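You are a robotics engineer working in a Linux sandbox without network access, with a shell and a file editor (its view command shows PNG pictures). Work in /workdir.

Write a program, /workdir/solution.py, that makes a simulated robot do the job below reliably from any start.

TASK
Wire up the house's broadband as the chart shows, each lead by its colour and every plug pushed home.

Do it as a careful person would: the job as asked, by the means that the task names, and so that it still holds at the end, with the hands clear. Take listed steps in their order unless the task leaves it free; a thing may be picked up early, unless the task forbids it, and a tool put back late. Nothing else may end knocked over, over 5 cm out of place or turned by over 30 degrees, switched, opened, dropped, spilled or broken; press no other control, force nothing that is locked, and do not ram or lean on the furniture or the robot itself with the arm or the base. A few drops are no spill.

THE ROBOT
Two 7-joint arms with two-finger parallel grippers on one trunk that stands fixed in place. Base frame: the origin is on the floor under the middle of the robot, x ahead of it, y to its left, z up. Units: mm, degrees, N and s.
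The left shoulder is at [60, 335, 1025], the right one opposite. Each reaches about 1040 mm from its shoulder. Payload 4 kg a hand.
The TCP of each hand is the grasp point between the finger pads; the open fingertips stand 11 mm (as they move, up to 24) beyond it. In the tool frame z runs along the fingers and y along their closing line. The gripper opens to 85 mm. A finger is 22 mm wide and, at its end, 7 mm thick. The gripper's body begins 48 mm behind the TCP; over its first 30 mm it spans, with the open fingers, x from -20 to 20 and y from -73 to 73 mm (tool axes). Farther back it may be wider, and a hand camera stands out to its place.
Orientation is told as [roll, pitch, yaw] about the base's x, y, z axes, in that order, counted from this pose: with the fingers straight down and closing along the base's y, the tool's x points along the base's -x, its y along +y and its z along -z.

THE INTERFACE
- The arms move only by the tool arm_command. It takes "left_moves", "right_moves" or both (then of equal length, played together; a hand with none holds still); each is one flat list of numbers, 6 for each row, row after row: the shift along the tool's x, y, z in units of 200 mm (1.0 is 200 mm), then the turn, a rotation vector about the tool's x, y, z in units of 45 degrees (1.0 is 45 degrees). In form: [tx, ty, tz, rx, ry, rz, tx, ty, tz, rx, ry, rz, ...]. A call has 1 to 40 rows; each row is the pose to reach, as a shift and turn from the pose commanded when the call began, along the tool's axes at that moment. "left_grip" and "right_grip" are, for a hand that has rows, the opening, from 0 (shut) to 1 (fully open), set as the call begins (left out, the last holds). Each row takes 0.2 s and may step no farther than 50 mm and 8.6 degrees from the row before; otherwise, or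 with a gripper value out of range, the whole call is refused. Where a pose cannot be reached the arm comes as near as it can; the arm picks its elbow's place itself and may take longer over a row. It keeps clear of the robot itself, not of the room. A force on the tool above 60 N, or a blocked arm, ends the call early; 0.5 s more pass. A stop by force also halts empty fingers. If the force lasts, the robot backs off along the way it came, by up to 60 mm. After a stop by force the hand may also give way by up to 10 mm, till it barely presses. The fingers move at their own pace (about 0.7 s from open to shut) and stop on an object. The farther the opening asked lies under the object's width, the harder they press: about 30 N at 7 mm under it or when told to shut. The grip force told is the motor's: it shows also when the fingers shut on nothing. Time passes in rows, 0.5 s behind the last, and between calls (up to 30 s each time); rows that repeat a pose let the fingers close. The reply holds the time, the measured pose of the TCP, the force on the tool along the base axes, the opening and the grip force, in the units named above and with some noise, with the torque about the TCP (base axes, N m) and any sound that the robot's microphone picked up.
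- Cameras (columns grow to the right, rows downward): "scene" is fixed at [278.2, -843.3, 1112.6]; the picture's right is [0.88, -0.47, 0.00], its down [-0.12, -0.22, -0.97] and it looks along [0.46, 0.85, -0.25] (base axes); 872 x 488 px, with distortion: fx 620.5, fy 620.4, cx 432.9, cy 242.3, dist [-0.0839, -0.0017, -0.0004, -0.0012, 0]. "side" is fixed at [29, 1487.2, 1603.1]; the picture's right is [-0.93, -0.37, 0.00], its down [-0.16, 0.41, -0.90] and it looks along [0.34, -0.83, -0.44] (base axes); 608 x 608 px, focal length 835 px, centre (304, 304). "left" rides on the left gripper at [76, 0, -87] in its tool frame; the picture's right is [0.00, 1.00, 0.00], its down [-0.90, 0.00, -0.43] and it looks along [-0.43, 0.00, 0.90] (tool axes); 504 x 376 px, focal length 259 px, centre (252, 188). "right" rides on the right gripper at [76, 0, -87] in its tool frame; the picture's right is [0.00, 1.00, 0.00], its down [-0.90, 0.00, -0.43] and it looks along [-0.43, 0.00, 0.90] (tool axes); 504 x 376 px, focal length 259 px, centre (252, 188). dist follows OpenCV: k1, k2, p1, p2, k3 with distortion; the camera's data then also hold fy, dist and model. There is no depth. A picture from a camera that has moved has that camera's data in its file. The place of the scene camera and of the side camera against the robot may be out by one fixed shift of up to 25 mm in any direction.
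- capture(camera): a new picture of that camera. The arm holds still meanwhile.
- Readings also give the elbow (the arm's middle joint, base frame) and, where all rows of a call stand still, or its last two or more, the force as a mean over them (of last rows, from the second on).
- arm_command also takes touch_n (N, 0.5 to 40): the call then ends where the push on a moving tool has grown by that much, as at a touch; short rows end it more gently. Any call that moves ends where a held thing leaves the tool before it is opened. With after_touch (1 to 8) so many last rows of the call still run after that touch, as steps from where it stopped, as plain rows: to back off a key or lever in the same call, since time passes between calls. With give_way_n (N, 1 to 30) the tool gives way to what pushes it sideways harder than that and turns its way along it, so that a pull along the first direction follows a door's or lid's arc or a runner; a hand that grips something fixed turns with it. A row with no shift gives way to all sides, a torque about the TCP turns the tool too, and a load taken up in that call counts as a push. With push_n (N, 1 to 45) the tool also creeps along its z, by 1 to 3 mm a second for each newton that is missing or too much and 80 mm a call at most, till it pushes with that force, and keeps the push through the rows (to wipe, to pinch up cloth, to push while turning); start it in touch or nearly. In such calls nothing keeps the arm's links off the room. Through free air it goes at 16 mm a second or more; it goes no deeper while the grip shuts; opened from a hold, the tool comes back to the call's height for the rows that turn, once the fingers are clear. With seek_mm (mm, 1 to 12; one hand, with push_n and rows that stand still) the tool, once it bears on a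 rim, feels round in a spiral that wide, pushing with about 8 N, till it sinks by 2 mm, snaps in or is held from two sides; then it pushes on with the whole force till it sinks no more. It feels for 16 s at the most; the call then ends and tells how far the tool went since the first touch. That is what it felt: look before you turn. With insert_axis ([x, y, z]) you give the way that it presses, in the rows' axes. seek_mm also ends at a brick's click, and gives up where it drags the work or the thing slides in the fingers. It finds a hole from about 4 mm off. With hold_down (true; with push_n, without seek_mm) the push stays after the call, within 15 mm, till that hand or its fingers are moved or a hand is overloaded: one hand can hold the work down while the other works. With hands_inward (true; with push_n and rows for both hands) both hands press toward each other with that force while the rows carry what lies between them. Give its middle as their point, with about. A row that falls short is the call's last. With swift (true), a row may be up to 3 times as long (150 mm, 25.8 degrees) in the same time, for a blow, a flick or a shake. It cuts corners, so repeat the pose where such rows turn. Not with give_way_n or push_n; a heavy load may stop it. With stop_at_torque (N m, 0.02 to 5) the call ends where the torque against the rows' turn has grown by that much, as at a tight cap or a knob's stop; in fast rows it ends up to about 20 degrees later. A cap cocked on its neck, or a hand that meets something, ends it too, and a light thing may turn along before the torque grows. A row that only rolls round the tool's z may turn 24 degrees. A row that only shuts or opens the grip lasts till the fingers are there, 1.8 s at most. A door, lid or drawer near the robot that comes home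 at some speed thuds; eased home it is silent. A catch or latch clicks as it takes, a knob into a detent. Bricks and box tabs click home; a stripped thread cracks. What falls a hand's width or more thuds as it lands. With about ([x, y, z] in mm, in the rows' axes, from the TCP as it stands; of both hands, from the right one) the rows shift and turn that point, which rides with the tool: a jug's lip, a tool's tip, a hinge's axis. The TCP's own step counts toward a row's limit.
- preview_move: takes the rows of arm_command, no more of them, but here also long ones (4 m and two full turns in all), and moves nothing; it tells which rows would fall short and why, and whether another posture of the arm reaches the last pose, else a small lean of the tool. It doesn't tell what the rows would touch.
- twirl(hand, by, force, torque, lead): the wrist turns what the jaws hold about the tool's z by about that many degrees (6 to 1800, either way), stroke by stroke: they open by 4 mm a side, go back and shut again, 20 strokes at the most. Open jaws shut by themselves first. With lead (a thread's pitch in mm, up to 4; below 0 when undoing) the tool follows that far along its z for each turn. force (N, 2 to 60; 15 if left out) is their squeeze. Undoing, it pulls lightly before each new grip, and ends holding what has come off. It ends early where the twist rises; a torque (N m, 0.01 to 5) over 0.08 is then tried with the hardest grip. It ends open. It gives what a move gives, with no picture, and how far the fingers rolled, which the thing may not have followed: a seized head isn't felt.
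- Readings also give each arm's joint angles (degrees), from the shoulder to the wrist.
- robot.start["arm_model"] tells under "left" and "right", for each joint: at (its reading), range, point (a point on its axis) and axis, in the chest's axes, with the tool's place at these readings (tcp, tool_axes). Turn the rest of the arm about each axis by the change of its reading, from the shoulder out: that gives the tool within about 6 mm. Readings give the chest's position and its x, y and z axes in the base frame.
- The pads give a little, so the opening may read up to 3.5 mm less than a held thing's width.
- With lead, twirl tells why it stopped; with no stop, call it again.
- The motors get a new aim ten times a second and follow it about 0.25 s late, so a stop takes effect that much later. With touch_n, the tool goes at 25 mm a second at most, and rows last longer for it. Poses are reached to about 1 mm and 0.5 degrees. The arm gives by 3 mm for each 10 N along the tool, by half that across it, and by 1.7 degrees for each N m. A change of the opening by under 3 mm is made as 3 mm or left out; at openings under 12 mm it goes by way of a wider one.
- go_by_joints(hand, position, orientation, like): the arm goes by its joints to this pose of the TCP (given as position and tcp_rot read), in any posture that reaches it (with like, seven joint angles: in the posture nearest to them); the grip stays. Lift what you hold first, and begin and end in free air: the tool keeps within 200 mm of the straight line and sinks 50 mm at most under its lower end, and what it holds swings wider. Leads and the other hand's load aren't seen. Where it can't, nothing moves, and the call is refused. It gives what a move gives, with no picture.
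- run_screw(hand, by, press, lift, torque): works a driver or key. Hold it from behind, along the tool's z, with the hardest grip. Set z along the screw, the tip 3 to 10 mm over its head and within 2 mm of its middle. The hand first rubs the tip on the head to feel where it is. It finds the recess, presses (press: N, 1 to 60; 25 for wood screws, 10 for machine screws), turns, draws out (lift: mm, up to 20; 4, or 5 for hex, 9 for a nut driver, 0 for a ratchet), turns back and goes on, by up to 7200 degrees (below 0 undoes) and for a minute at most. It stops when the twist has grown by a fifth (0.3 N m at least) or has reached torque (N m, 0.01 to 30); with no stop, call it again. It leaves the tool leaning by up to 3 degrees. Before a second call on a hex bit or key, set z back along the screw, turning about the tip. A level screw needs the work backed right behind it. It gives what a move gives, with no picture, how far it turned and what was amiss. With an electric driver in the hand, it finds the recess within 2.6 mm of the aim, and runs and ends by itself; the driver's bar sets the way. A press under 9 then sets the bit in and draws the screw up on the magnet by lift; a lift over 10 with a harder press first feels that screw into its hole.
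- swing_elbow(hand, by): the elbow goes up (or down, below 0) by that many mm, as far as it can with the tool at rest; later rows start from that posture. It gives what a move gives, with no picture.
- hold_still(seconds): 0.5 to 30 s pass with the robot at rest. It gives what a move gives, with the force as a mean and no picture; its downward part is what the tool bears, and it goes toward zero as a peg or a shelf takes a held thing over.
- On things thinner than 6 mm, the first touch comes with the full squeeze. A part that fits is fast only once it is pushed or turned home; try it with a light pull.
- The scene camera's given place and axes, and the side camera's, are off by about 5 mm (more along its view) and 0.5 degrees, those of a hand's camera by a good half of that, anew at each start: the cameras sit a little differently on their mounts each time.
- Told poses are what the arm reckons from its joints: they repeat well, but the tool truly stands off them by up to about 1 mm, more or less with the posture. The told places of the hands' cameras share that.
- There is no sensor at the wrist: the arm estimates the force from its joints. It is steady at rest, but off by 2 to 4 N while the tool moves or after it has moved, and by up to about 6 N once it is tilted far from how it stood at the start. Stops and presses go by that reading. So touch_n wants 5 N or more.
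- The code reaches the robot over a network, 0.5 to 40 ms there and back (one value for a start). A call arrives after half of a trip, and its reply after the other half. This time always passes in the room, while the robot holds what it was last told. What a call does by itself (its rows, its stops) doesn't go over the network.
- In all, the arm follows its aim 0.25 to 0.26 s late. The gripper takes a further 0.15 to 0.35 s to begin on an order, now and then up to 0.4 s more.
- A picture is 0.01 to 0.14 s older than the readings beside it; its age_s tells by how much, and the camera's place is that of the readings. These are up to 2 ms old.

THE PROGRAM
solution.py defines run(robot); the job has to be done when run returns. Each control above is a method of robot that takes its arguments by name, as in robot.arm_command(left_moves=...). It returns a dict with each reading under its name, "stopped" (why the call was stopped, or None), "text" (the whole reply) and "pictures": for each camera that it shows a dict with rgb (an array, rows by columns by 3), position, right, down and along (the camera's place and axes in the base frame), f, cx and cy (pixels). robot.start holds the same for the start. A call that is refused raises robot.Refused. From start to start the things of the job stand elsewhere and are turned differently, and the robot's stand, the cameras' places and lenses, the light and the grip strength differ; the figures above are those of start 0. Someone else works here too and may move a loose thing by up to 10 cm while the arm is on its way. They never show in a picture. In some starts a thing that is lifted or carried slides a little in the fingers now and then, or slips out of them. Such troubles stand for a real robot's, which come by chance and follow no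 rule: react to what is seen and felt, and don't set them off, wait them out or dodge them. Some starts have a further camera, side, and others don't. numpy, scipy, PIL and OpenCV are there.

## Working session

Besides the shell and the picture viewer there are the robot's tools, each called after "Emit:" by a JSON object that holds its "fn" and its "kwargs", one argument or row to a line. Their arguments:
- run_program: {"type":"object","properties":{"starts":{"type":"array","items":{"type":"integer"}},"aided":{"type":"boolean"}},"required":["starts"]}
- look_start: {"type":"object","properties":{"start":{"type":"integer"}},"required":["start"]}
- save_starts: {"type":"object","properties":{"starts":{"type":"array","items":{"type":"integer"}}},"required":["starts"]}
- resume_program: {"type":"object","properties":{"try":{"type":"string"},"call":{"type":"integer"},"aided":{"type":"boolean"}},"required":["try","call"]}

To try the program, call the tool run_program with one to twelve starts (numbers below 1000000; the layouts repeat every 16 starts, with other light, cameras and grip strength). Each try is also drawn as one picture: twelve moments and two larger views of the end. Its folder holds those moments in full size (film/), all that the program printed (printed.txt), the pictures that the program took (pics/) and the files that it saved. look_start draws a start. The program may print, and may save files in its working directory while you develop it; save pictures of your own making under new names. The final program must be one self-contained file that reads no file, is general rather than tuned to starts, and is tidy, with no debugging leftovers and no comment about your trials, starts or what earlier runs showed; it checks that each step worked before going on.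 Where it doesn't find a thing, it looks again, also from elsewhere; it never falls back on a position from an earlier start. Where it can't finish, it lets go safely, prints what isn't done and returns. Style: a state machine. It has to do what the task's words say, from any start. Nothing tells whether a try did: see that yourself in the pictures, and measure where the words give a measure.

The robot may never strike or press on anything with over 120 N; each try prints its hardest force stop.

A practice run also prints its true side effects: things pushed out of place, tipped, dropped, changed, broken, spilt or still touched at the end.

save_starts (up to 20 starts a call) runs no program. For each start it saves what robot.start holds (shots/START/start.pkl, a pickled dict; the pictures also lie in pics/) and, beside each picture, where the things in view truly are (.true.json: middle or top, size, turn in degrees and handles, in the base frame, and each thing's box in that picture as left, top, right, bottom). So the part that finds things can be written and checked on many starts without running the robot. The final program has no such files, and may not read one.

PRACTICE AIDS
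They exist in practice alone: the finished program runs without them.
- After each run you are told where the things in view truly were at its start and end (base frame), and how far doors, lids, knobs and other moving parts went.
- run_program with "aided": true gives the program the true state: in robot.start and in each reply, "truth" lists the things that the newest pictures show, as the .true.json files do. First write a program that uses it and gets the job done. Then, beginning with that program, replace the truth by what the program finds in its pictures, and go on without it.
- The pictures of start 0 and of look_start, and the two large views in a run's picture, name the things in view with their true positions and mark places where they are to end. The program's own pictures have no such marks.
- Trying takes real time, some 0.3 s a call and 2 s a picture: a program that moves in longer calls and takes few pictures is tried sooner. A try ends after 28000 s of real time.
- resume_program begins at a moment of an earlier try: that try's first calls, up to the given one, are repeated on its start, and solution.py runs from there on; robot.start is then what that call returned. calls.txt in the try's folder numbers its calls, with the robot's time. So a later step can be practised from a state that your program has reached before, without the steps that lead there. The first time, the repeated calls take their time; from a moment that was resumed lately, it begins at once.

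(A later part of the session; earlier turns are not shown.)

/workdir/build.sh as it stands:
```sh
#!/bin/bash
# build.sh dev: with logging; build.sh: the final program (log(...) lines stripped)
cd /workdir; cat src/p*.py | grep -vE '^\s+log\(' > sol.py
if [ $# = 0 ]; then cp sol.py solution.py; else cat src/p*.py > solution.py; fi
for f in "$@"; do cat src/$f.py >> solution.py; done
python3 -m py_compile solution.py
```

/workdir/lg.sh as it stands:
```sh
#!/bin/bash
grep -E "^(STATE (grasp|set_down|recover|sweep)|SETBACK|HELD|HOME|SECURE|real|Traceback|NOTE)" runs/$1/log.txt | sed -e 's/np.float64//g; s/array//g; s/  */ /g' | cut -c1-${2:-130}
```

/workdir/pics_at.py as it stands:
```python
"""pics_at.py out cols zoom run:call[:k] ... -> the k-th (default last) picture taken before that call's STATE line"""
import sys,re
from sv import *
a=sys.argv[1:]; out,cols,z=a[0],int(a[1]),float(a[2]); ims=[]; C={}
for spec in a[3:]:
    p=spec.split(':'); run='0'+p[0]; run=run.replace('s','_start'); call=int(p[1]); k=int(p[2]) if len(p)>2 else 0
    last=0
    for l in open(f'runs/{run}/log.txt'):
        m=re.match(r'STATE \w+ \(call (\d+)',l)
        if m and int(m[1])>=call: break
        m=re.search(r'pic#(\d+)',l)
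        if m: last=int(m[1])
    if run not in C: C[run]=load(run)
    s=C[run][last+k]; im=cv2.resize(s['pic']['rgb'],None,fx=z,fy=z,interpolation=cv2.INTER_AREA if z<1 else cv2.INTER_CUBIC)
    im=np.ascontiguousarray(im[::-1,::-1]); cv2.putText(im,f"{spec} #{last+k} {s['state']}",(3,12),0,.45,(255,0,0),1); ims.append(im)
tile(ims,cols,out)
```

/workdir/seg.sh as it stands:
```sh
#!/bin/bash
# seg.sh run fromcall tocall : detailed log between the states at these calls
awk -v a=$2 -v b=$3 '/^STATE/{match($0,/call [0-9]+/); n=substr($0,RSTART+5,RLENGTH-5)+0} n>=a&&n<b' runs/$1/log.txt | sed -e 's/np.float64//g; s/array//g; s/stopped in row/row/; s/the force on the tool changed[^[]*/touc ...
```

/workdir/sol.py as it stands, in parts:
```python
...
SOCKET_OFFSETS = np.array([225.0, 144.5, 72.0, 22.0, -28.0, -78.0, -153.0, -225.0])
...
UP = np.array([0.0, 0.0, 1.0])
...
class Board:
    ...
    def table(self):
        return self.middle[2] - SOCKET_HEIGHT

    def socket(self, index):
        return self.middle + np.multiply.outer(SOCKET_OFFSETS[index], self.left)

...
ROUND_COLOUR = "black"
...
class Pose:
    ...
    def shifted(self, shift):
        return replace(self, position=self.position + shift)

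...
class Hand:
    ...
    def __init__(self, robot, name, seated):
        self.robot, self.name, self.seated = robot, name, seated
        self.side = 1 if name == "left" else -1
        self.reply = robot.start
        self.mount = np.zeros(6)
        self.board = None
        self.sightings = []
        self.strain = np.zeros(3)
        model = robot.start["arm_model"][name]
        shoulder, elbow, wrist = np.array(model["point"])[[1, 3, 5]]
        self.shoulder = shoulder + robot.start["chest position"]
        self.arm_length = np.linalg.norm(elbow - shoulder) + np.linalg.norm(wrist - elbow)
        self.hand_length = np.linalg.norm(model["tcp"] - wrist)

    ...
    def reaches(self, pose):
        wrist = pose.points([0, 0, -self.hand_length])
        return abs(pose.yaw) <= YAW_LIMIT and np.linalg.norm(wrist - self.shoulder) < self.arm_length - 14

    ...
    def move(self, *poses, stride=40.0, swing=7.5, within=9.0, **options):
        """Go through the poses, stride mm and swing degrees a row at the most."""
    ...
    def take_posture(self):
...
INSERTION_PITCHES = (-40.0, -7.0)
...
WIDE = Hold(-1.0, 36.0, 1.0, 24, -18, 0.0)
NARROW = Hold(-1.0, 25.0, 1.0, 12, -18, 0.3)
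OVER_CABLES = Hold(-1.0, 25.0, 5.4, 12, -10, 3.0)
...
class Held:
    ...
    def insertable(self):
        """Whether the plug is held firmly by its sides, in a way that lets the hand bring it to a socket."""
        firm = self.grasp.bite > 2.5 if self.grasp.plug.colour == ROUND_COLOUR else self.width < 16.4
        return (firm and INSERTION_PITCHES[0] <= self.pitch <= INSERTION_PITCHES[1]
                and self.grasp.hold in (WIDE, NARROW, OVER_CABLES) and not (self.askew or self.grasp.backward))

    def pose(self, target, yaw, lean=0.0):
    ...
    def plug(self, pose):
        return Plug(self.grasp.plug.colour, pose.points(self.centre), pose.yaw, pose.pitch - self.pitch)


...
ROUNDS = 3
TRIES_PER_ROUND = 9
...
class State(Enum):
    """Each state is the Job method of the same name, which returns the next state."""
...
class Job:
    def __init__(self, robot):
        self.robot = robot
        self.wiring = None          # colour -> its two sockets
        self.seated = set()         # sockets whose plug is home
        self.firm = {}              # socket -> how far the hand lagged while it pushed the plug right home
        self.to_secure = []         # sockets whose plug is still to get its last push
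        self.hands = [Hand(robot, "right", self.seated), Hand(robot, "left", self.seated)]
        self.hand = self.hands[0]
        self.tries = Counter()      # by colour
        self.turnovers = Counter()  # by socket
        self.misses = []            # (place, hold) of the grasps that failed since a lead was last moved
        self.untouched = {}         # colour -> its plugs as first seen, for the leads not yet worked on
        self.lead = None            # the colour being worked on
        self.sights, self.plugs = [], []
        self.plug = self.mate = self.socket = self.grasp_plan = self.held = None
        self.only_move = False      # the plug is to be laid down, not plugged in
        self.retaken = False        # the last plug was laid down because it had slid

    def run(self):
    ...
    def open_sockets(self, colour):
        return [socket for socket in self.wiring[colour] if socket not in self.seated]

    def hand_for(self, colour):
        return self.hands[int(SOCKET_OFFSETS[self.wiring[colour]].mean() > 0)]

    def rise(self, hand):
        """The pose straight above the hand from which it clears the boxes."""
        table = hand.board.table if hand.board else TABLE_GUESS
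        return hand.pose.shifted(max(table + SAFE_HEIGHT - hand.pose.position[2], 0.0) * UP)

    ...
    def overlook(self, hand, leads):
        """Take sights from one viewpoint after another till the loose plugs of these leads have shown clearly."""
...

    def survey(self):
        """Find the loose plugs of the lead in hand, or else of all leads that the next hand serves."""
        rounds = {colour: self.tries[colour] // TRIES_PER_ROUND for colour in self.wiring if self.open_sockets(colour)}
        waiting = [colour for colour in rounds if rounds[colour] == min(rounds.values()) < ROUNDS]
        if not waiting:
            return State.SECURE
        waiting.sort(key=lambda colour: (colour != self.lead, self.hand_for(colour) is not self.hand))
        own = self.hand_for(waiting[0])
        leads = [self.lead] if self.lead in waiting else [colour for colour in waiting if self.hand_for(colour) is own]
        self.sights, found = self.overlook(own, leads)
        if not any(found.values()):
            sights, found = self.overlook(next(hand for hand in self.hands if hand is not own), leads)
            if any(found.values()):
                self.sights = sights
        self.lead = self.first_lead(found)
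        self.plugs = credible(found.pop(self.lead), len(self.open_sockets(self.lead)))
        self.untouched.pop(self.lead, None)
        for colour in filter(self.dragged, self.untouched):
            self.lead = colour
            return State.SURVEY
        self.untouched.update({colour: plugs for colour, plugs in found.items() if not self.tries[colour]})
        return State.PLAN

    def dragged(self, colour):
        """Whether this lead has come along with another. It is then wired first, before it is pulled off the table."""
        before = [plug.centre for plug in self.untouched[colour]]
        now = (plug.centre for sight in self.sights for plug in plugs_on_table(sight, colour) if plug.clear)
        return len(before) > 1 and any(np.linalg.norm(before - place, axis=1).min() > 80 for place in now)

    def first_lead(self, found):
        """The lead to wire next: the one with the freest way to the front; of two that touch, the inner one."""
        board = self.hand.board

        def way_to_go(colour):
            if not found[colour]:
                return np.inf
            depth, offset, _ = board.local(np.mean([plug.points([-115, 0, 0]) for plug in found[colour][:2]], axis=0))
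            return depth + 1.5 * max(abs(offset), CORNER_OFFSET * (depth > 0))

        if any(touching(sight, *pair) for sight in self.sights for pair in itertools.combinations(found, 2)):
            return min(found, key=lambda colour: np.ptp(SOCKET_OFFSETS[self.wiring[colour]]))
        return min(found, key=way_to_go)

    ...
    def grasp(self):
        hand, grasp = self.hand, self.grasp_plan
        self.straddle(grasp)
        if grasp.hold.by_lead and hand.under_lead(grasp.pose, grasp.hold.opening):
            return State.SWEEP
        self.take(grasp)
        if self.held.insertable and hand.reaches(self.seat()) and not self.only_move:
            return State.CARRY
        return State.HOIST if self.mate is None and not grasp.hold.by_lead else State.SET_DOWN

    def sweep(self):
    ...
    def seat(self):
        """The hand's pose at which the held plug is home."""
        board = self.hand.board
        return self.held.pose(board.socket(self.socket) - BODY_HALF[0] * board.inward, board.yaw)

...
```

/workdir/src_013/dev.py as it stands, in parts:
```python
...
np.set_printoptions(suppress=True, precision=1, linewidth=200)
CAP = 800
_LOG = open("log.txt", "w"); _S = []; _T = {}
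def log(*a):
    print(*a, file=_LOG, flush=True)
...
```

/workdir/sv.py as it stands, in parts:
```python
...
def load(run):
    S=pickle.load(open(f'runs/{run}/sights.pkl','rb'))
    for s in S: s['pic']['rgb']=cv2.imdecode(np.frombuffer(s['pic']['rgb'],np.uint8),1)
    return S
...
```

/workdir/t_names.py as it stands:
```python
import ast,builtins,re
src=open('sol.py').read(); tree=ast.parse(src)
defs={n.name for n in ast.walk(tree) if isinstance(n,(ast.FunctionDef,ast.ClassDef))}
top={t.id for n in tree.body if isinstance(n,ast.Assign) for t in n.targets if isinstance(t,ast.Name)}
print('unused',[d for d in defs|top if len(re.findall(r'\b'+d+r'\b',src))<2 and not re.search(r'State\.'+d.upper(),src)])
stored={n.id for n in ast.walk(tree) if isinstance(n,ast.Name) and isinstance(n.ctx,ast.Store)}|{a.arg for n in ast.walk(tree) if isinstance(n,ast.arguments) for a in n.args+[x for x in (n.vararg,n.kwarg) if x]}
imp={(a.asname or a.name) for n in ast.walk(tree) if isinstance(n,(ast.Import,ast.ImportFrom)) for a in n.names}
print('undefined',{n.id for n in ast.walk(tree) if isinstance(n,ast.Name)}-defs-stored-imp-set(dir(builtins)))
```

```bash
cd /workdir; cp -r src src_014; for r in 105 121 137; do echo == $r; grep -B7 -A6 "off its aim" runs/014_start$r/log.txt | grep -vE "fit\[|pic#" | cut -c1-250 | sed 's/j\[[^]]*\]//' ; done
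```

```text
== 105
STATE grasp (call 125) black s1 [634.5 232.  745.8] y36 p0 r-0 hold0 hp-18 sw-24 l0   t183
   [184.4] l n1 [626.3 229.8 811.2] y11.3 p-18.2 l-0.1 F[ 1.6 -1.6  2.8] w36.5 j   
   [186.8] l n9 [625.5 229.7 766.3] y11.3 p-17.9 l0.3 F[ 2.4 -0.7  3.3] w36.5  {'touch_n': 6}  
   [187.5] l n1 [626.9 230.  766.7] y11.8 p-17.7 l-0.4 F[ 1.8 -1.2  1.1] w36.5 j   
   [189.0] l n2 [626.9 230.1 767.1] y11.8 p-17.7 l-0.4 F[ 1.5 -1.7  1.9] w12.7 j   
STATE carry (call 129)  t189
   [190.8] l n10 [625.1 183.9 837.9] y5.3 p-13.3 l0.2 F[ 2.2 -1.4  0.7] w0.0   stopped in row 7 (left hand): the held thing left the tool; the commanded pose is now the  
SETBACK the left hand stopped 55 mm off its aim
STATE recover (call 130)  t191
   [192.1] l n2 [625.1 183.8 838. ] y5.3 p-13.3 l0.1 F[ 2.2 -1.3  1.2] w25.9 j   
   [194.1] l n1 [624.8 184.1 874.4] y5.3 p-13.4 l0.1 F[2.8 0.  1.5] w25.9 j {'touch_n': 10}  
STATE survey (call 132)  t194
   [196.6] l n6 [509.8 141.5 999.1] y-0.2 p-7.8 l0.0 F[2.4 0.2 0.7] w85.3    
--
STATE grasp (call 140) black s1 [607.9 206.1 745.8] y33 p-0 r-0 hold2 hp-10 sw0 l0   t204
   [205.8] l n2 [603.9 203.9 815.1] y32.9 p-10.3 l-0.2 F[ 0.9 -0.5  1. ] w24.3 j   
   [208.1] l n9 [603.2 203.  770.5] y32.7 p-9.7 l0.2 F[ 0.9 -0.4  2.7] w24.8  {'touch_n': 6}  
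   [209.4] l n2 [603.  203.1 770.7] y32.8 p-9.7 l0.2 F[ 0.1 -0.3  2.1] w12.7 j   
STATE set_down (call 143)  t209
   [212.4] l n12 [627.8 151.6 802. ] y1.0 p-9.7 l0.7 F[-0.1 11.6  2.5] w12.7    
SETBACK the left hand stopped 10 mm off its aim
STATE lower (call 144)  t212
   [214.5] l n7 [629.9 152.9 779.5] y1.2 p-10.1 l0.9 F[-1.2  3.8  3.1] w12.7  {'touch_n': 6} stopped in row 7 (left hand): the force on the tool changed by as much as was asked; the c 
STATE release (call 145)  t214
   [216.3] l n2 [629.7 152.8 779.1] y1.1 p-10.3 l1.0 F[ 0.1 -1.   1.5] w26.5 j   
   [217.4] l n3 [624.7 149.7 802. ] y1.1 p-9.9 l0.7 F[ 2.  -0.4 -0.2] w26.5 j   
   [220.8] l n2 [624.6 149.1 874.4] y1.1 p-9.9 l0.7 F[1.6 0.9 2.3] w26.5 j {'touch_n': 10}  
== 121
STATE grasp (call 154) black s1 [627.5 236.7 745.3] y40 p-0 r0 hold5 hp-10 sw0 l0   t232
   [234.2] l n6 [581.4 198.4 811.4] y39.9 p-9.8 l-0.1 F[ 0.8 -0.2 -0.7] w21.7    
   [236.7] l n10 [581.2 198.5 765.4] y39.3 p-10.3 l0.1 F[ 0.5 -0.2  2.6] w21.7  {'touch_n': 6}  
   [238.3] l n2 [581.  198.1 765.5] y39.3 p-10.3 l0.1 F[-0.1 -0.9  2.7] w3.8 j   
STATE set_down (call 157)  t238
   [242.5] l n13 [581.  189.9 832.2] y30.3 p-10.1 l0.5 F[ 0.1  1.4 -3. ] w3.8  {'touch_n': 9} stopped in row 7 (left hand): the force on the tool changed by as much as was asked; the c 
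SETBACK the left hand stopped 62 mm off its aim
STATE lower (call 158)  t242
   [246.2] l n16 [581.  189.1 766.8] y30.2 p-10.2 l0.5 F[ 0.  -1.4  2.2] w3.8  {'touch_n': 6}  
STATE release (call 159)  t246
   [247.6] l n2 [580.9 189.1 765.8] y30.2 p-10.2 l0.5 F[ 0.5 -1.3  1.1] w25.9 j   
   [248.9] l n3 [577.3 186.5 790.9] y30.2 p-10.2 l0.5 F[ 0.7 -0.9 -2.7] w25.9 j   
   [252.9] l n3 [576.8 186.  873.7] y30.2 p-10.2 l0.5 F[ 0.1 -1.3 -2.2] w25.9 j {'touch_n': 10}  
== 137
STATE grasp (call 123) black s1 [635.3 231.9 744.9] y35 p0 r-0 hold0 hp-18 sw-24 l0   t192
   [192.4] l n1 [627.5 230.8 810.9] y10.7 p-18.2 l0.0 F[ 0.4 -1.4  0.4] w35.5 j   
   [195.1] l n10 [627.3 229.8 766.1] y10.6 p-17.8 l-0.2 F[-0.7 -0.9  1.6] w35.5  {'touch_n': 6}  
   [196.6] l n2 [626.7 229.7 766.8] y10.7 p-17.8 l-0.2 F[ 0.  -0.8  3.1] w12.8 j   
STATE carry (call 126)  t197
   [198.3] l n10 [625.3 187.9 835.6] y5.4 p-14.1 l0.1 F[ 0.4 -1.8 -0.3] w0.0   stopped in row 7 (left hand): the held thing left the tool; the commanded pose is now the  
SETBACK the left hand stopped 57 mm off its aim
STATE recover (call 127)  t198
   [199.6] l n2 [625.8 187.7 835.8] y5.4 p-14.1 l0.0 F[ 0.2 -1.  -1.3] w25.9 j   
   [202.4] l n1 [625.3 187.7 872.6] y5.4 p-14.1 l0.0 F[ 0.5 -0.6 -0.9] w25.9 j {'touch_n': 10}  
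STATE survey (call 129)  t202
   [205.0] l n6 [509.5 140.4 998. ] y0.2 p-8.1 l0.1 F[ 1.9 -0.4  0. ] w84.8    
```

```bash
cd /workdir && ./lg.sh 014_start81 150 | grep -v SECURE | head -70
```

```text
STATE grasp (call 37) black s2 [783.8 391.5 746.8] y-13 p1 r-10 hold0 hp-18 sw-0 l0 t64
HELD black [-0.2 1. -0.1] -1.4 0.97
SETBACK the plug doesn't snap home
STATE set_down (call 56) t87
STATE grasp (call 69) black s2 [623.2 321.9 745. ] y3 p0 r0 hold0 hp-18 sw0 l0 t110
HELD black [-0.7 1.1 -0.5] -1.3 0.95
HOME black short -1.7 [13.9 0.7 1.1]
STATE grasp (call 95) black s1 [637.1 419.5 745. ] y58 p4 r-13 hold1 hp-14 sw-12 l0 t145
HELD black [-2.4 0.6 -1.7] -0.3 0.96
SETBACK the plug has slid in the fingers
STATE set_down (call 100) t155
STATE grasp (call 113) black s1 [633.3 252.3 745. ] y9 p-0 r0 hold0 hp-18 sw0 l0 t176
HELD black [-0.7 1.2 -0.5] -1.5 0.95
HOME black short -1.5 [11.7 1.5 1. ]
SETBACK the two views of the plug don't agree
STATE recover (call 150) t227
STATE grasp (call 170) yellow s3 [660.3 363.5 744.8] y-50 p0 r0 hold5 hp-10 sw0 l0 t262
STATE set_down (call 173) t269
STATE grasp (call 186) yellow s3 [613. 274.6 745. ] y-9 p0 r-0 hold0 hp-18 sw0 l0 t297
HELD yellow [-0.3 0.8 -0.2] 2.4 0.97
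HOME yellow short -2.4 [14.5 0.7 1.2]
STATE grasp (call 212) yellow s0 [622.5 289.2 747.8] y43 p-2 r1 hold0 hp-18 sw0 l0 t331
SETBACK the fingers shut to 20.8 mm, which isn't the plug's width
STATE recover (call 215) t335
STATE grasp (call 225) yellow s0 [622.2 289.6 747.3] y41 p-6 r-29 hold1 hp-23 sw0 l-24 t353
STATE set_down (call 228) t360
STATE grasp (call 241) yellow s0 [627.9 257.8 750.4] y24 p-7 r-35 hold1 hp-23 sw-0 l-24 t382
STATE set_down (call 244) t388
STATE grasp (call 257) yellow s0 [633.6 316.3 746.9] y47 p-6 r-27 hold1 hp-23 sw0 l-24 t410
STATE set_down (call 260) t416
STATE grasp (call 273) yellow s0 [631.3 258.9 748.1] y23 p-8 r-29 hold1 hp-28 sw0 l-24 t439
STATE set_down (call 276) t445
STATE grasp (call 290) yellow s0 [628.7 326.6 747.6] y48 p-5 r-20 hold0 hp-23 sw0 l-17 t475
STATE set_down (call 293) t481
STATE grasp (call 307) green s5 [ 779.3 -279.9 745.3] y24 p0 r0 hold0 hp-18 sw0 l0 t508
HELD green [ 0.9 -1.2 0.7] 0.9 0.92
HOME green short -2.6 [13.8 -1.4 0.5]
STATE grasp (call 332) green s6 [ 611.6 -229.2 745.3] y-41 p0 r-0 hold0 hp-18 sw0 l0 t543
HELD green [ 0.7 -1.1 0.5] 3.8 0.82
HOME green short -0.7 [10.2 -0.9 0.3]
STATE grasp (call 357) blue s4 [ 821.3 -396.8 745.3] y31 p-0 r-0 hold0 hp-18 sw0 l0 t574
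HELD blue [ 0.3 -1.2 0.3] 0.4 0.95
HOME blue short -2.0 [11.2 -1.1 -0.3]
STATE grasp (call 383) blue s7 [ 577.6 -209. 745.3] y-53 p0 r0 hold0 hp-18 sw0 l0 t612
HELD blue [ 0.5 -1.3 0.4] 2.3 0.87
HOME blue short -0.8 [ 9.3 -1. 0.6]
STATE grasp (call 407) yellow s0 [631.4 259.2 748.5] y23 p-8 r-29 hold1 hp-28 sw0 l-24 t648
STATE set_down (call 410) t653
STATE grasp (call 423) yellow s0 [627.4 322.6 748.1] y50 p-5 r-28 hold1 hp-23 sw0 l-24 t675
STATE set_down (call 426) t681
STATE grasp (call 439) yellow s0 [630.5 259.2 749.9] y24 p-7 r-36 hold1 hp-23 sw-0 l-24 t703
HELD yellow [0.5 0.7 0.3] 1.0 0.94
HOME yellow short -1.2 [12.5 0.9 -0.7]
NOTE cap
real 1784.0309813022614
```

```bash
cd /workdir && ./seg.sh 014_start81 222 296 130 | grep -E "STATE (grasp|set_down|lower)|n2 .*w1|n2 .*w2[01]|touch_n': 6|l-?5[0-9]" | sed 's/j\[[^]]*\]//' | cut -c1-130; ./seg.sh 014_start81 436 445 130 | grep -v fit; python3 pics_at.py view/a.png 3 1.1 14s81:205 14s81:209 14s81:211 14s81:235 14s81:251 14s81:267 14s81:283 14s81:436 14s81:438
```

```text
STATE grasp (call 225) yellow s0 [622.2 289.6 747.3] y41 p-6 r-29 hold1 hp-23 sw0 l-24 t353
 [358.0] l n10 [609.1 290. 771.2] y41.2 p-22.7 l-23.8 F[-2.9 1.4 -4. ] w25.2 {'touch_n': 6} 
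 [359.5] l n2 [610.1 289.6 772.8] y41.2 p-22.8 l-24.0 F[-1.6 -0.6 -0.8] w16.4 
STATE set_down (call 228) t360
STATE lower (call 229) t363
 [365.1] l n7 [623.6 252.4 772.3] y0.2 p-17.0 l0.2 F[-1.2 0.8 -1.2] w16.4 {'touch_n': 6} 
STATE grasp (call 241) yellow s0 [627.9 257.8 750.4] y24 p-7 r-35 hold1 hp-23 sw-0 l-24 t382
 [386.4] l n9 [615.1 261.7 771.7] y23.9 p-23.3 l-23.8 F[-2.6 -0.4 -2.1] w25.6 {'touch_n': 6} 
 [387.9] l n2 [615.1 261.6 772. ] y24.1 p-22.8 l-23.6 F[-1.9 -1.2 -2.2] w16.4 
STATE set_down (call 244) t388
STATE lower (call 245) t391
 [393.5] l n7 [623.8 321.3 771.1] y-0.2 p-16.5 l-0.1 F[-0.9 1.1 -0.2] w16.4 {'touch_n': 6} row 7 (left hand): touch
STATE grasp (call 257) yellow s0 [633.6 316.3 746.9] y47 p-6 r-27 hold1 hp-23 sw0 l-24 t410
 [414.4] l n10 [619.5 314.1 771.2] y47.2 p-23.0 l-24.0 F[-2.1 2.1 -1.7] w25.2 {'touch_n': 6} 
 [415.9] l n2 [619.5 314.5 771.2] y47.2 p-23.0 l-24.1 F[-1.9 2. -1.2] w16.4 
STATE set_down (call 260) t416
STATE lower (call 261) t420
 [421.6] l n7 [623.3 251.7 771.6] y-0.0 p-17.4 l0.0 F[-2.4 0.7 -0.7] w16.0 {'touch_n': 6} 
STATE grasp (call 273) yellow s0 [631.3 258.9 748.1] y23 p-8 r-29 hold1 hp-28 sw0 l-24 t439
 [443.7] l n10 [616.7 262. 771.2] y23.2 p-28.2 l-24.1 F[-1.7 0.5 -4.2] w25.6 {'touch_n': 6} 
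 [445.2] l n2 [616.4 261.4 771.9] y23.2 p-28.2 l-24.3 F[-1.8 -1.8 -3.2] w16.4 
STATE set_down (call 276) t445
STATE lower (call 277) t448
 [450.2] l n7 [622.3 322.4 772.1] y-0.2 p-20.0 l0.1 F[-2.2 -0.1 -1.1] w16.4 {'touch_n': 6} 
STATE grasp (call 290) yellow s0 [628.7 326.6 747.6] y48 p-5 r-20 hold0 hp-23 sw0 l-17 t475
 [479.9] l n10 [617.4 323.1 771.6] y48.3 p-22.8 l-16.9 F[-0.9 2.7 -0.5] w36.0 {'touch_n': 6} 
 [481.4] l n2 [617.4 323. 771.8] y48.3 p-22.8 l-16.9 F[-0.7 2.5 -0.4] w16.4 
STATE set_down (call 293) t481
STATE lower (call 294) t485
 [486.9] l n7 [623.8 252.1 770.9] y0.4 p-18.0 l-0.1 F[-3.4 0.4 -0.5] w16.4 {'touch_n': 6} 
STATE grasp (call 439) yellow s0 [630.5 259.2 749.9] y24 p-7 r-36 hold1 hp-23 sw-0 l-24 t703
 [704.9] l n4 [617.8 262.8 817.1] y23.7 p-23.1 l-23.8 F[-1.9 -0.1 -4.5] w25.2 
 [707.4] l n10 [617.6 263.8 771. ] y23.7 p-23.1 l-23.8 F[-2.2 2. -2.8] w25.2 {'touch_n': 6} 
 [708.9] l n2 [617.5 263.6 770.7] y23.7 p-22.9 l-24.1 F[-1.4 2.1 -3.6] w16.0 
STATE carry (call 442) t709
 [712.4] l n12 [622.2 276.6 798.9] y-0.2 p-10.1 l0.1 F[-0.4 2.9 -1.7] w16.0 
HELD yellow [0.5 0.7 0.3] 1.0 0.94
STATE insert (call 444) t712
 [713.6] l n3 [639.6 277.3 811.1] y-0.1 p-15.4 l0.0 F[-2.1 1.3 -3.9] w16.0 
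 [715.1] l n5 [651. 276.1 811.3] y-0.2 p-15.2 l-0.1 F[-6.7 1. -1. ] w16.0 
INS yellow 0 1 short 5.9 5
 [715.8] l n1 [651.8 276.3 811.7] y-0.2 p-15.0 l-0.1 F[-10.2 0.5 0.6] w16.0 
INS yellow 0 1 short 5.1 8
 [716.5] l n1 [653. 276.2 811.5] y-0.2 p-14.8 l-0.1 F[-13.7 0.4 2. ] w16.0 
INS yellow 0 1 short 3.9 12
 [717.2] l n1 [653.9 276.3 811.8] y-0.3 p-14.5 l-0.2 F[-17.6 1.8 3.1] w16.0 
INS yellow 0 1 short 3.0 16
 [717.9] l n1 [657.7 276.2 811.7] y-0.2 p-14.7 l-0.1 F[-13.2 1.8 1.5] w16.0 ['heard: snap']
INS yellow 0 1 short -0.8 11
 [719.0] l n3 [658.1 276.3 811.8] y-0.1 p-14.0 l-0.1 F[-26.3 2.8 7. ] w16.0 
HOME yellow short -1.2 [12.5 0.9 -0.7]
```

View /workdir/view/a.png

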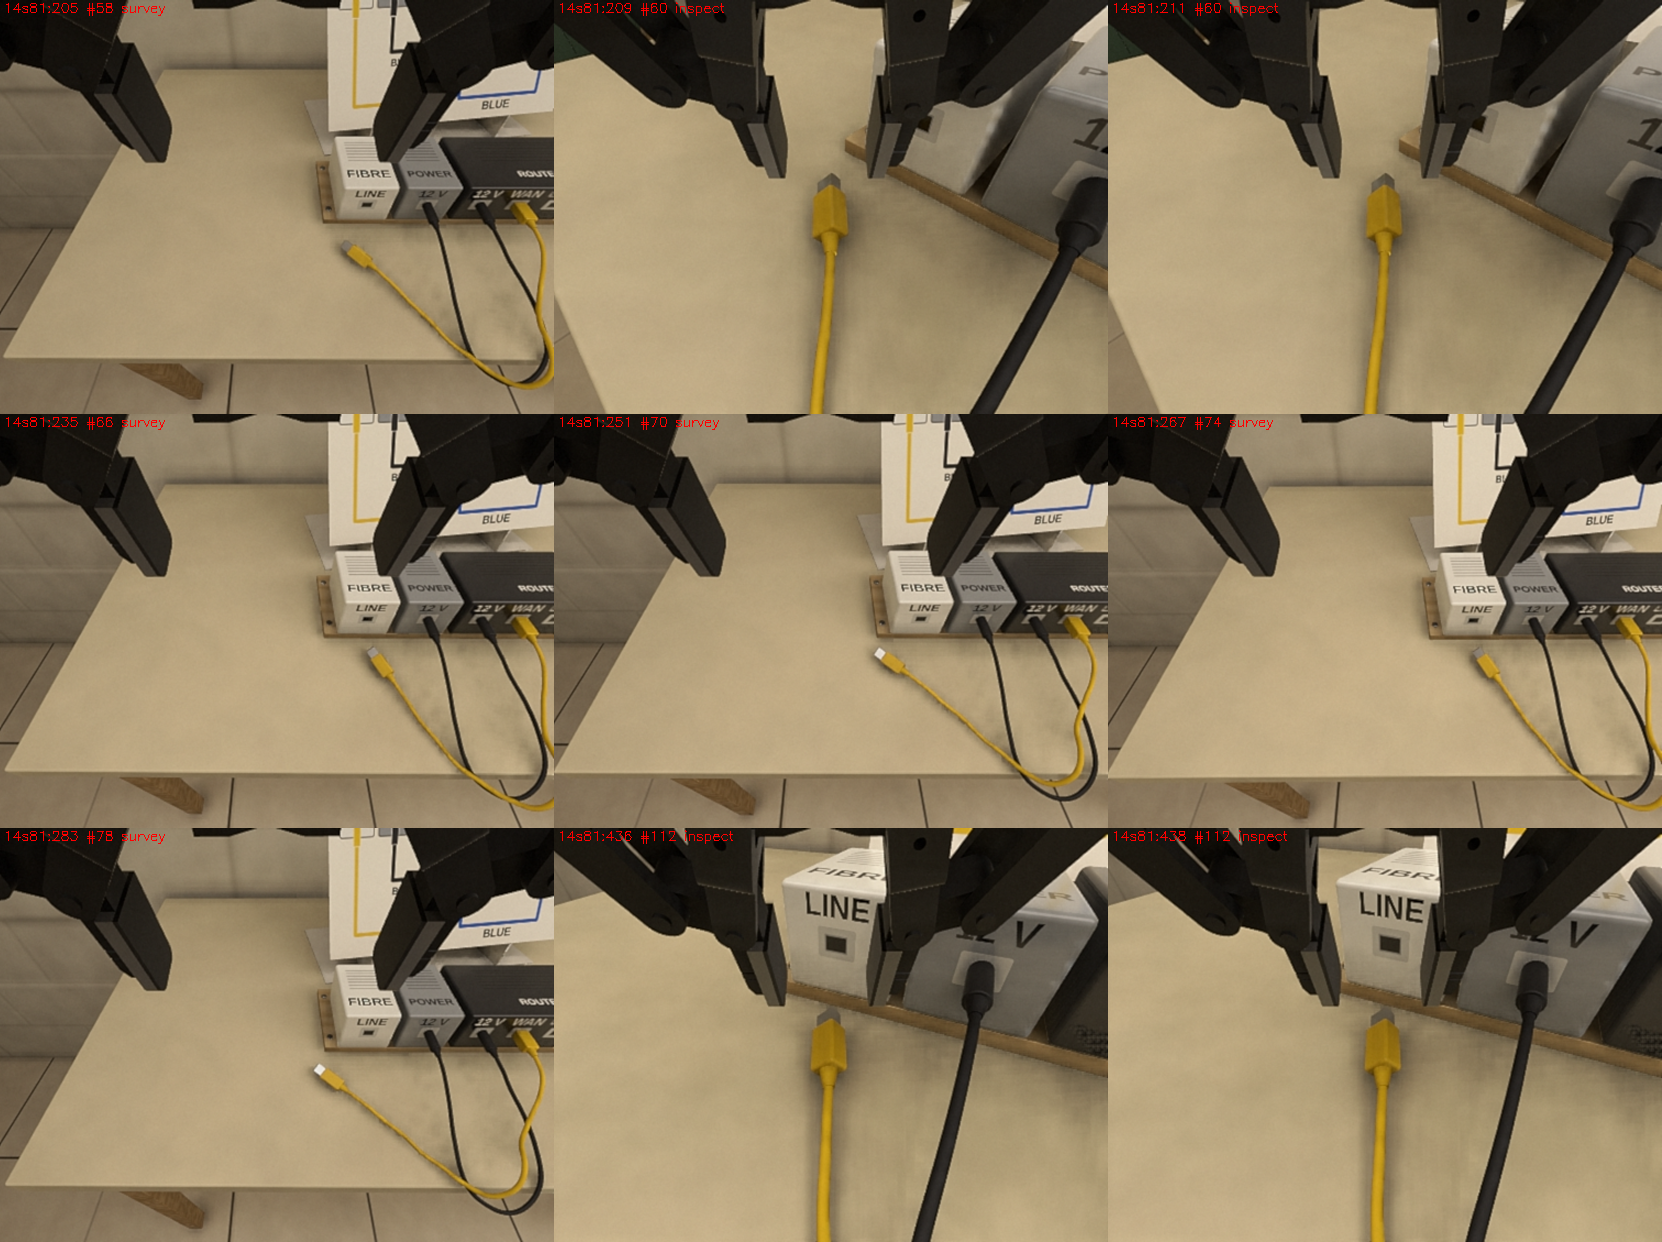

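```bash
cd /workdir && ./lg.sh 014_start121 150 | sed -n 1,22p;  python3 pics_at.py view/a.png 3 1.1 14s105:120 14s105:123 14s105:125 14s105:135 14s105:140 14s105:152 14s121:118 14s121:152 14s121:165
```

```text
STATE grasp (call 37) black s2 [714.1 329.1 745.3] y-37 p0 r0 hold0 hp-18 sw0 l0 t69
HELD black [0. 0.3 0. ] -1.9 0.97
HOME black short -2.0 [10.9 0.4 1.5]
STATE grasp (call 66) yellow s3 [641.8 282.5 745.3] y32 p-0 r0 hold2 hp-10 sw0 l0 t112
STATE set_down (call 69) t117
STATE grasp (call 82) yellow s3 [641.2 341.2 747.1] y46 p3 r6 hold0 hp-14 sw0 l0 t141
HELD yellow [ 0.3 -0. 0.2] 0.5 0.96
HOME yellow short 0.1 [14.8 1.8 -0.7]
STATE grasp (call 127) yellow s0 [592.1 305.8 745.3] y63 p-0 r-0 hold0 hp-18 sw0 l0 t195
HELD yellow [0.1 0.1 0. ] -3.2 0.88
HOME yellow short -1.2 [12.2 -0.1 0.2]
STATE grasp (call 154) black s1 [627.5 236.7 745.3] y40 p-0 r0 hold5 hp-10 sw0 l0 t232
STATE set_down (call 157) t238
SETBACK the left hand stopped 62 mm off its aim
STATE grasp (call 170) black s1 [629. 222.7 745.3] y41 p-0 r0 hold2 hp-18 sw0 l0 t263
STATE set_down (call 173) t268
STATE grasp (call 186) black s1 [635.6 154.8 747.3] y14 p10 r22 hold0 hp-10 sw0 l0 t292
HELD black [-0.6 -0.2 -0.4] -3.3 0.97
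HOME black short -1.8 [14.6 0.4 1.9]
STATE grasp (call 213) green s5 [ 802.1 -359.1 746.9] y-3 p0 r-0 hold0 hp-18 sw0 l0 t328
HELD green [ 0.1 -0.1 0.1] 1.1 0.91
HOME green short -1.2 [13.6 -0.2 1. ]
```

View /workdir/view/a.png

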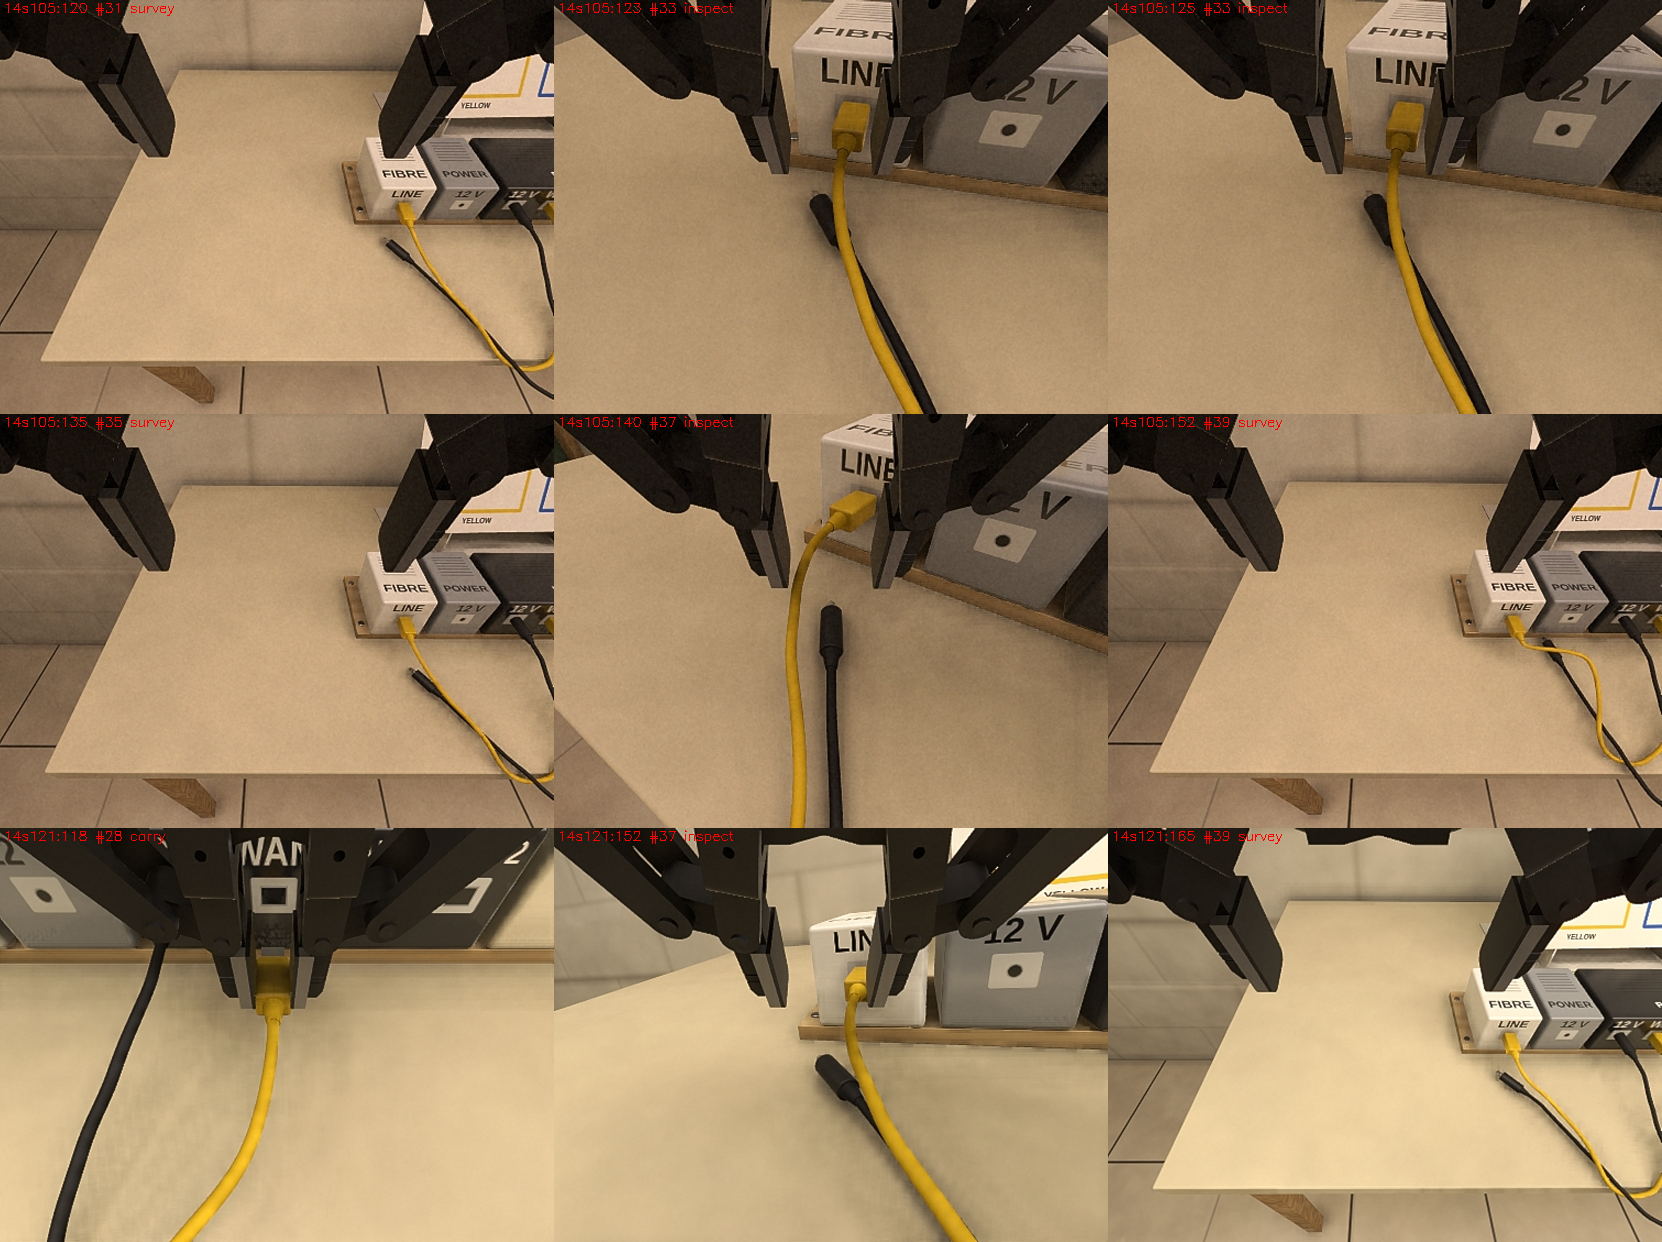

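```bash
cd /workdir && cat > t_under.py <<'EOF'
import re,glob,sys,pickle
import numpy as np
OFF=np.array([225.0,144.5,72,22,-28,-78,-153,-225])
for run in sorted(sum((glob.glob(f'runs/{r}_*') for r in sys.argv[1:]),[])):
    S=pickle.load(open(run+'/sights.pkl','rb')); mid=S[-1]['board'][0]
    L=[l for l in open(run+'/log.txt').read().split('\n') if re.match('STATE (grasp|set_down|sweep)|HOME|SETBACK|HELD',l)]
    seated=[]
    for k,l in enumerate(L):
        m=re.match(r'STATE grasp \(call (\d+)\) (\w+) s(\d) \[([^\]]+)\] y(-?\d+).*hold(\d)',l)
        if m:
            s=int(m[3]); c=np.array(m[4].split(),float)-mid; hold=int(m[6]); yaw=np.radians(int(m[5]))
            c[:2]+=[-1,-1,-1,6,-35,-56][hold]*np.array([np.cos(yaw),np.sin(yaw)])
            d=[c[1]-OFF[x] for x in seated]
            if d and c[0]<0 and min(map(abs,d))<25: print(run[5:],m[1],m[2],'hold',hold,'depth',round(c[0]),'d',round(min(d,key=abs)),'|',' / '.join(x[:42] for x in L[k+1:k+3]))
        if l.startswith('HOME'): seated.append(s)
EOF
python3 t_under.py 010 011 013 014 | grep -v "013_start[578][739]"
```

```text
010_start35 212 blue hold 4 depth -75 d -7 | STATE set_down (call 215)  t308 / SETBACK the right hand stopped 68 mm off i
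010_start35 224 blue hold 4 depth -65 d -8 | STATE set_down (call 229)  t330 / SETBACK the right hand stopped 90 mm off i
010_start35 240 blue hold 4 depth -53 d -8 | SETBACK the right hand stopped 3 mm off it / SETBACK the plug is no longer where it was
010_start35 258 blue hold 4 depth -117 d 4 | STATE set_down (call 262)  t386 / SETBACK the right hand stopped 46 mm off i
010_start35 271 blue hold 4 depth -66 d 6 | STATE set_down (call 274)  t410 / SETBACK the right hand stopped 88 mm off i
010_start35 285 blue hold 4 depth -68 d -1 | SETBACK the right hand stopped 9 mm off it / STATE grasp (call 297) blue s7 [ 637.1 -17
010_start41 117 yellow hold 2 depth -110 d 21 | HELD yellow [5.9 1.2 4.2] 15.7 0.93 / SETBACK the plug has slid in the fingers
014_start105 125 black hold 0 depth -46 d 5 | SETBACK the left hand stopped 55 mm off it / STATE grasp (call 140) black s1 [607.9 206
014_start105 140 black hold 2 depth -73 d -20 | STATE set_down (call 143)  t209 / SETBACK the left hand stopped 10 mm off it
014_start105 180 black hold 0 depth -100 d 1 | HELD black [-0.7  0.8 -0.5] -2.9 0.97 / HOME black short -0.8 [8.8 0.8 0.6]
014_start121 170 black hold 2 depth -53 d -4 | STATE set_down (call 173)  t268 / STATE grasp (call 186) black s1 [635.6 154
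014_start137 123 black hold 0 depth -45 d 6 | SETBACK the left hand stopped 57 mm off it / STATE grasp (call 137) black s1 [596.7 246
014_start137 137 black hold 2 depth -84 d 21 | STATE set_down (call 140)  t218 / STATE grasp (call 153) black s1 [634.5 164
```

```bash
cd /workdir && cat > sub.py <<'EOF'
def sub(path, old, new):
    s = open(path).read()
    assert s.count(old) == 1, (path, old, s.count(old))
    open(path, "w").write(s.replace(old, new))
B, D, P, H, G, J = ["src/" + n + ".py" for n in "p1_base p2_board p3_plugs p4_hand p5_grasp p6_job".split()]
EOF
python3 - <<'EOF'
from sub import *
sub(G, '''        """Whether the plug is held firmly by its sides, in a way that lets the hand bring it to a socket."""
        firm = self.grasp.bite > 2.5 if self.grasp.plug.colour == ROUND_COLOUR else self.width < 16.4
        return (firm and INSERTION_PITCHES[0] <= self.pitch <= INSERTION_PITCHES[1]
                and self.grasp.hold in (WIDE, NARROW, OVER_CABLES) and not (self.askew or self.grasp.backward))
''', '''        """Whether the plug is held by its sides, in a way that lets the hand bring it to a socket."""
        return (INSERTION_PITCHES[0] <= self.pitch <= INSERTION_PITCHES[1]
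                and self.grasp.hold in (WIDE, NARROW, OVER_CABLES) and not (self.askew or self.grasp.backward))

    @property
    def doubtful(self):
        """Whether a round plug is only nipped by the fingertips, or a square one sits a little canted."""
        return self.grasp.bite < 2.5 if self.grasp.plug.colour == ROUND_COLOUR else self.width > 16.3
''')
sub(J, '''        self.retaken = False        # the last plug was laid down because it had slid
''', '''        self.retaken = False        # the plug was laid down for a better grip; the next one is judged less strictly
''')
sub(J, '''        if self.held.insertable and hand.reaches(self.seat()) and not self.only_move:
            return State.CARRY
        return State.HOIST if self.mate is None and not grasp.hold.by_lead else State.SET_DOWN
''', '''        if self.only_move or not (self.held.insertable and hand.reaches(self.seat())):
            return State.HOIST if self.mate is None and not grasp.hold.by_lead else State.SET_DOWN
        if self.held.doubtful and not self.retaken:
            self.retaken = True
            return State.SET_DOWN
        return State.CARRY
''')
sub(J, '''    def survey(self):
        """Find the loose plugs of the lead in hand, or else of all leads that the next hand serves."""
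        rounds = {colour: self.tries[colour] // TRIES_PER_ROUND for colour in self.wiring if self.open_sockets(colour)}
        waiting = [colour for colour in rounds if rounds[colour] == min(rounds.values()) < ROUNDS]
        if not waiting:
            return State.SECURE
        waiting.sort(key=lambda colour: (colour != self.lead, self.hand_for(colour) is not self.hand))
        own = self.hand_for(waiting[0])
        leads = [self.lead] if self.lead in waiting else [colour for colour in waiting if self.hand_for(colour) is own]
        self.sights, found = self.overlook(own, leads)
''', '''    def next_leads(self):
        """The lead in hand, or else all waiting leads that one hand serves. Of half-wired leads the inner goes first."""
        rounds = {colour: self.tries[colour] // TRIES_PER_ROUND for colour in self.wiring if self.open_sockets(colour)}
        waiting = [colour for colour in rounds if rounds[colour] == min(rounds.values()) < ROUNDS]
        half_wired = [colour for colour in waiting if len(self.open_sockets(colour)) == 1]
        if self.lead in waiting:
            return [min(half_wired, key=self.span) if self.lead in half_wired else self.lead]
        return ([colour for colour in waiting if self.hand_for(colour) is self.hand]
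                or [colour for colour in waiting if self.hand_for(colour) is not self.hand])

    def survey(self):
        """Find the loose plugs of the next leads, and choose the lead to work on."""
        leads = self.next_leads()
        if not leads:
            return State.SECURE
        own = self.hand_for(leads[0])
        self.sights, found = self.overlook(own, leads)
''')
sub(J, '''            return min(found, key=lambda colour: np.ptp(SOCKET_OFFSETS[self.wiring[colour]]))
''', '''            return min(found, key=self.span)
''')
sub(J, '''    def hand_for(self, colour):''', '''    def span(self, colour):
        return np.ptp(SOCKET_OFFSETS[self.wiring[colour]])

    def hand_for(self, colour):''')
sub(J, '''It is then wired first, before it is pulled off the table."""''', '''It is then anchored, before it is pulled off the table."""''')
EOF
sed -i 's/^CAP = 800/CAP = 1000/' src/dev.py
cat > src/resume.py <<'EOF'

# resume hook: presets
import os
PRESET_SEATED = {1, 2}
_init = Job.__init__
def _init2(self, robot):
    if "arm_model" not in robot.start:
        robot.start["arm_model"] = ARM_MODEL
    _init(self, robot); self.seated.update(PRESET_SEATED)
    self.firm.update({s: 10 for s in PRESET_SEATED})
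Job.__init__ = _init2
def _ready(self):
    for hand in self.hands:
        hand.move(self.rise(hand).shifted(60 * UP), hand.home, within=200, opening=85)
        hand.take_posture()
    return State.CALIBRATE
Job.ready = _ready
CAP = 420
EOF
python3 - <<'EOF'
import pickle, numpy as np
s=pickle.load(open('/workdir/shots/9/start.pkl','rb'))
m={k:{a:(np.asarray(b).tolist()) for a,b in v.items()} for k,v in s['arm_model'].items() if isinstance(v,dict)}
open('/workdir/src/resume.py','a').write("ARM_MODEL = "+repr(m)+"\n")
EOF
awk 'length>120' src/p*.py; ./build.sh dev resume; python3 t_names.py; grep -E "STATE" runs/013_start73/log.txt | sed -n 22,40p | cut -c1-100
```

```text
        """The lead in hand, or else all waiting leads that one hand serves. Of half-wired leads the inner goes first."""
unused []
undefined {'stride', 'setback'}
STATE carry (call 90)  t140
STATE recover (call 92)  t143
STATE set_down (call 92)  t143
STATE release (call 94)  t148
STATE survey (call 96)  t151
STATE plan (call 112)  t176
STATE inspect (call 112) yellow s3 [633.6 241.4 745.8] y20 p0 r4 hold0 hp-18 sw0 l0   t176
STATE grasp (call 116) yellow s3 [634.2 246.6 745.6] y20 p-0 r0 hold0 hp-18 sw0 l0   t180
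STATE set_down (call 119)  t185
STATE release (call 121)  t192
STATE survey (call 123)  t194
STATE plan (call 139)  t220
STATE inspect (call 139) yellow s3 [591.8 -17.6 746.5] y-30 p1 r10 hold0 hp-18 sw0 l0   t220
STATE grasp (call 143) yellow s3 [590.8 -18.3 746.7] y-29 p5 r1 hold0 hp-14 sw0 l0   t225
STATE set_down (call 146)  t230
STATE release (call 148)  t236
STATE survey (call 150)  t238
STATE plan (call 166)  t264
STATE inspect (call 166) yellow s3 [630.6 206.8 745.5] y33 p-0 r0 hold1 hp-14 sw0 l0   t264
```

```bash
cd /workdir && python3 - <<'EOF'
from sub import *
sub(J, '''"""The lead in hand, or else all waiting leads that one hand serves. Of half-wired leads the inner goes first."""''',
 '''"""The lead in hand, or else the waiting leads of one hand. Of half-wired leads the inner one goes first."""''')
EOF
./build.sh dev resume; sed -n 96,101p runs/013_start73/calls.txt | cut -c1-120
```

```text
96 150.6 s arm_command
97 153.3 s arm_command
98 153.3 s capture
99 156.7 s arm_command
100 156.7 s capture
101 160.2 s arm_command
```

Emit:
{"fn": "resume_program", "kwargs": {
  "try": "013_start73",
  "call": 98
}}

```text
start 73: the program ran to its end; ended at 580 s after 300 calls; force stops 0; side effects: none; picture: runs/015_start73/film.png
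truly, at the start (base frame, mm): yellow lead middle [566.0, 513.0, 744.0]; yellow plug middle [691.0, 517.0, 746.0], turned -101.0 degrees; yellow plug middle [679.0, 473.0, 747.0], turned -92.0 degrees; black lead middle [635.0, 422.0, 746.0]; black plug middle [747.0, 372.0, 746.0], turned -125.0 degrees; black plug middle [714.0, 330.0, 746.0], turned -127.0 degrees; blue lead middle [568.0, -463.0, 743.0]; blue plug middle [692.0, -450.0, 746.0], turned -98.0 degrees; blue plug middle [684.0, -507.0, 746.0], turned -98.0 degrees; green lead middle [680.0, -381.0, 743.0]; green plug middle [802.0, -359.0, 746.0], turned -94.0 degrees; green plug middle [799.0, -417.0, 746.0], turned -94.0 degrees
truly, at the end (base frame, mm): yellow lead middle [559.0, 128.0, 780.0]; yellow plug middle [667.0, 226.0, 788.0], turned -90.0 degrees; yellow plug middle [666.0, 23.0, 788.0], turned 89.0 degrees; black lead middle [550.0, 113.0, 760.0]; black plug middle [664.0, 145.0, 787.0], turned -90.0 degrees; black plug middle [664.0, 73.0, 787.0], turned -91.0 degrees; blue lead middle [531.0, -110.0, 753.0]; blue plug middle [666.0, -27.0, 788.0], turned -90.0 degrees; blue plug middle [578.0, -273.0, 746.0], turned -149.0 degrees; green lead middle [550.0, -115.0, 762.0]; green plug middle [666.0, -77.0, 788.0], turned -90.0 degrees; green plug middle [666.0, -152.0, 788.0], turned -90.0 degrees
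green: LAN 2 to DOWNSTAIRS
blue: LAN 1 to UPSTAIRS
yellow: LINE to WAN
black: POWER 12 V to ROUTER 12 V
insert (yellow): the plug doesn't enter its socket
not done: the blue plug isn't home in UPSTAIRS
```

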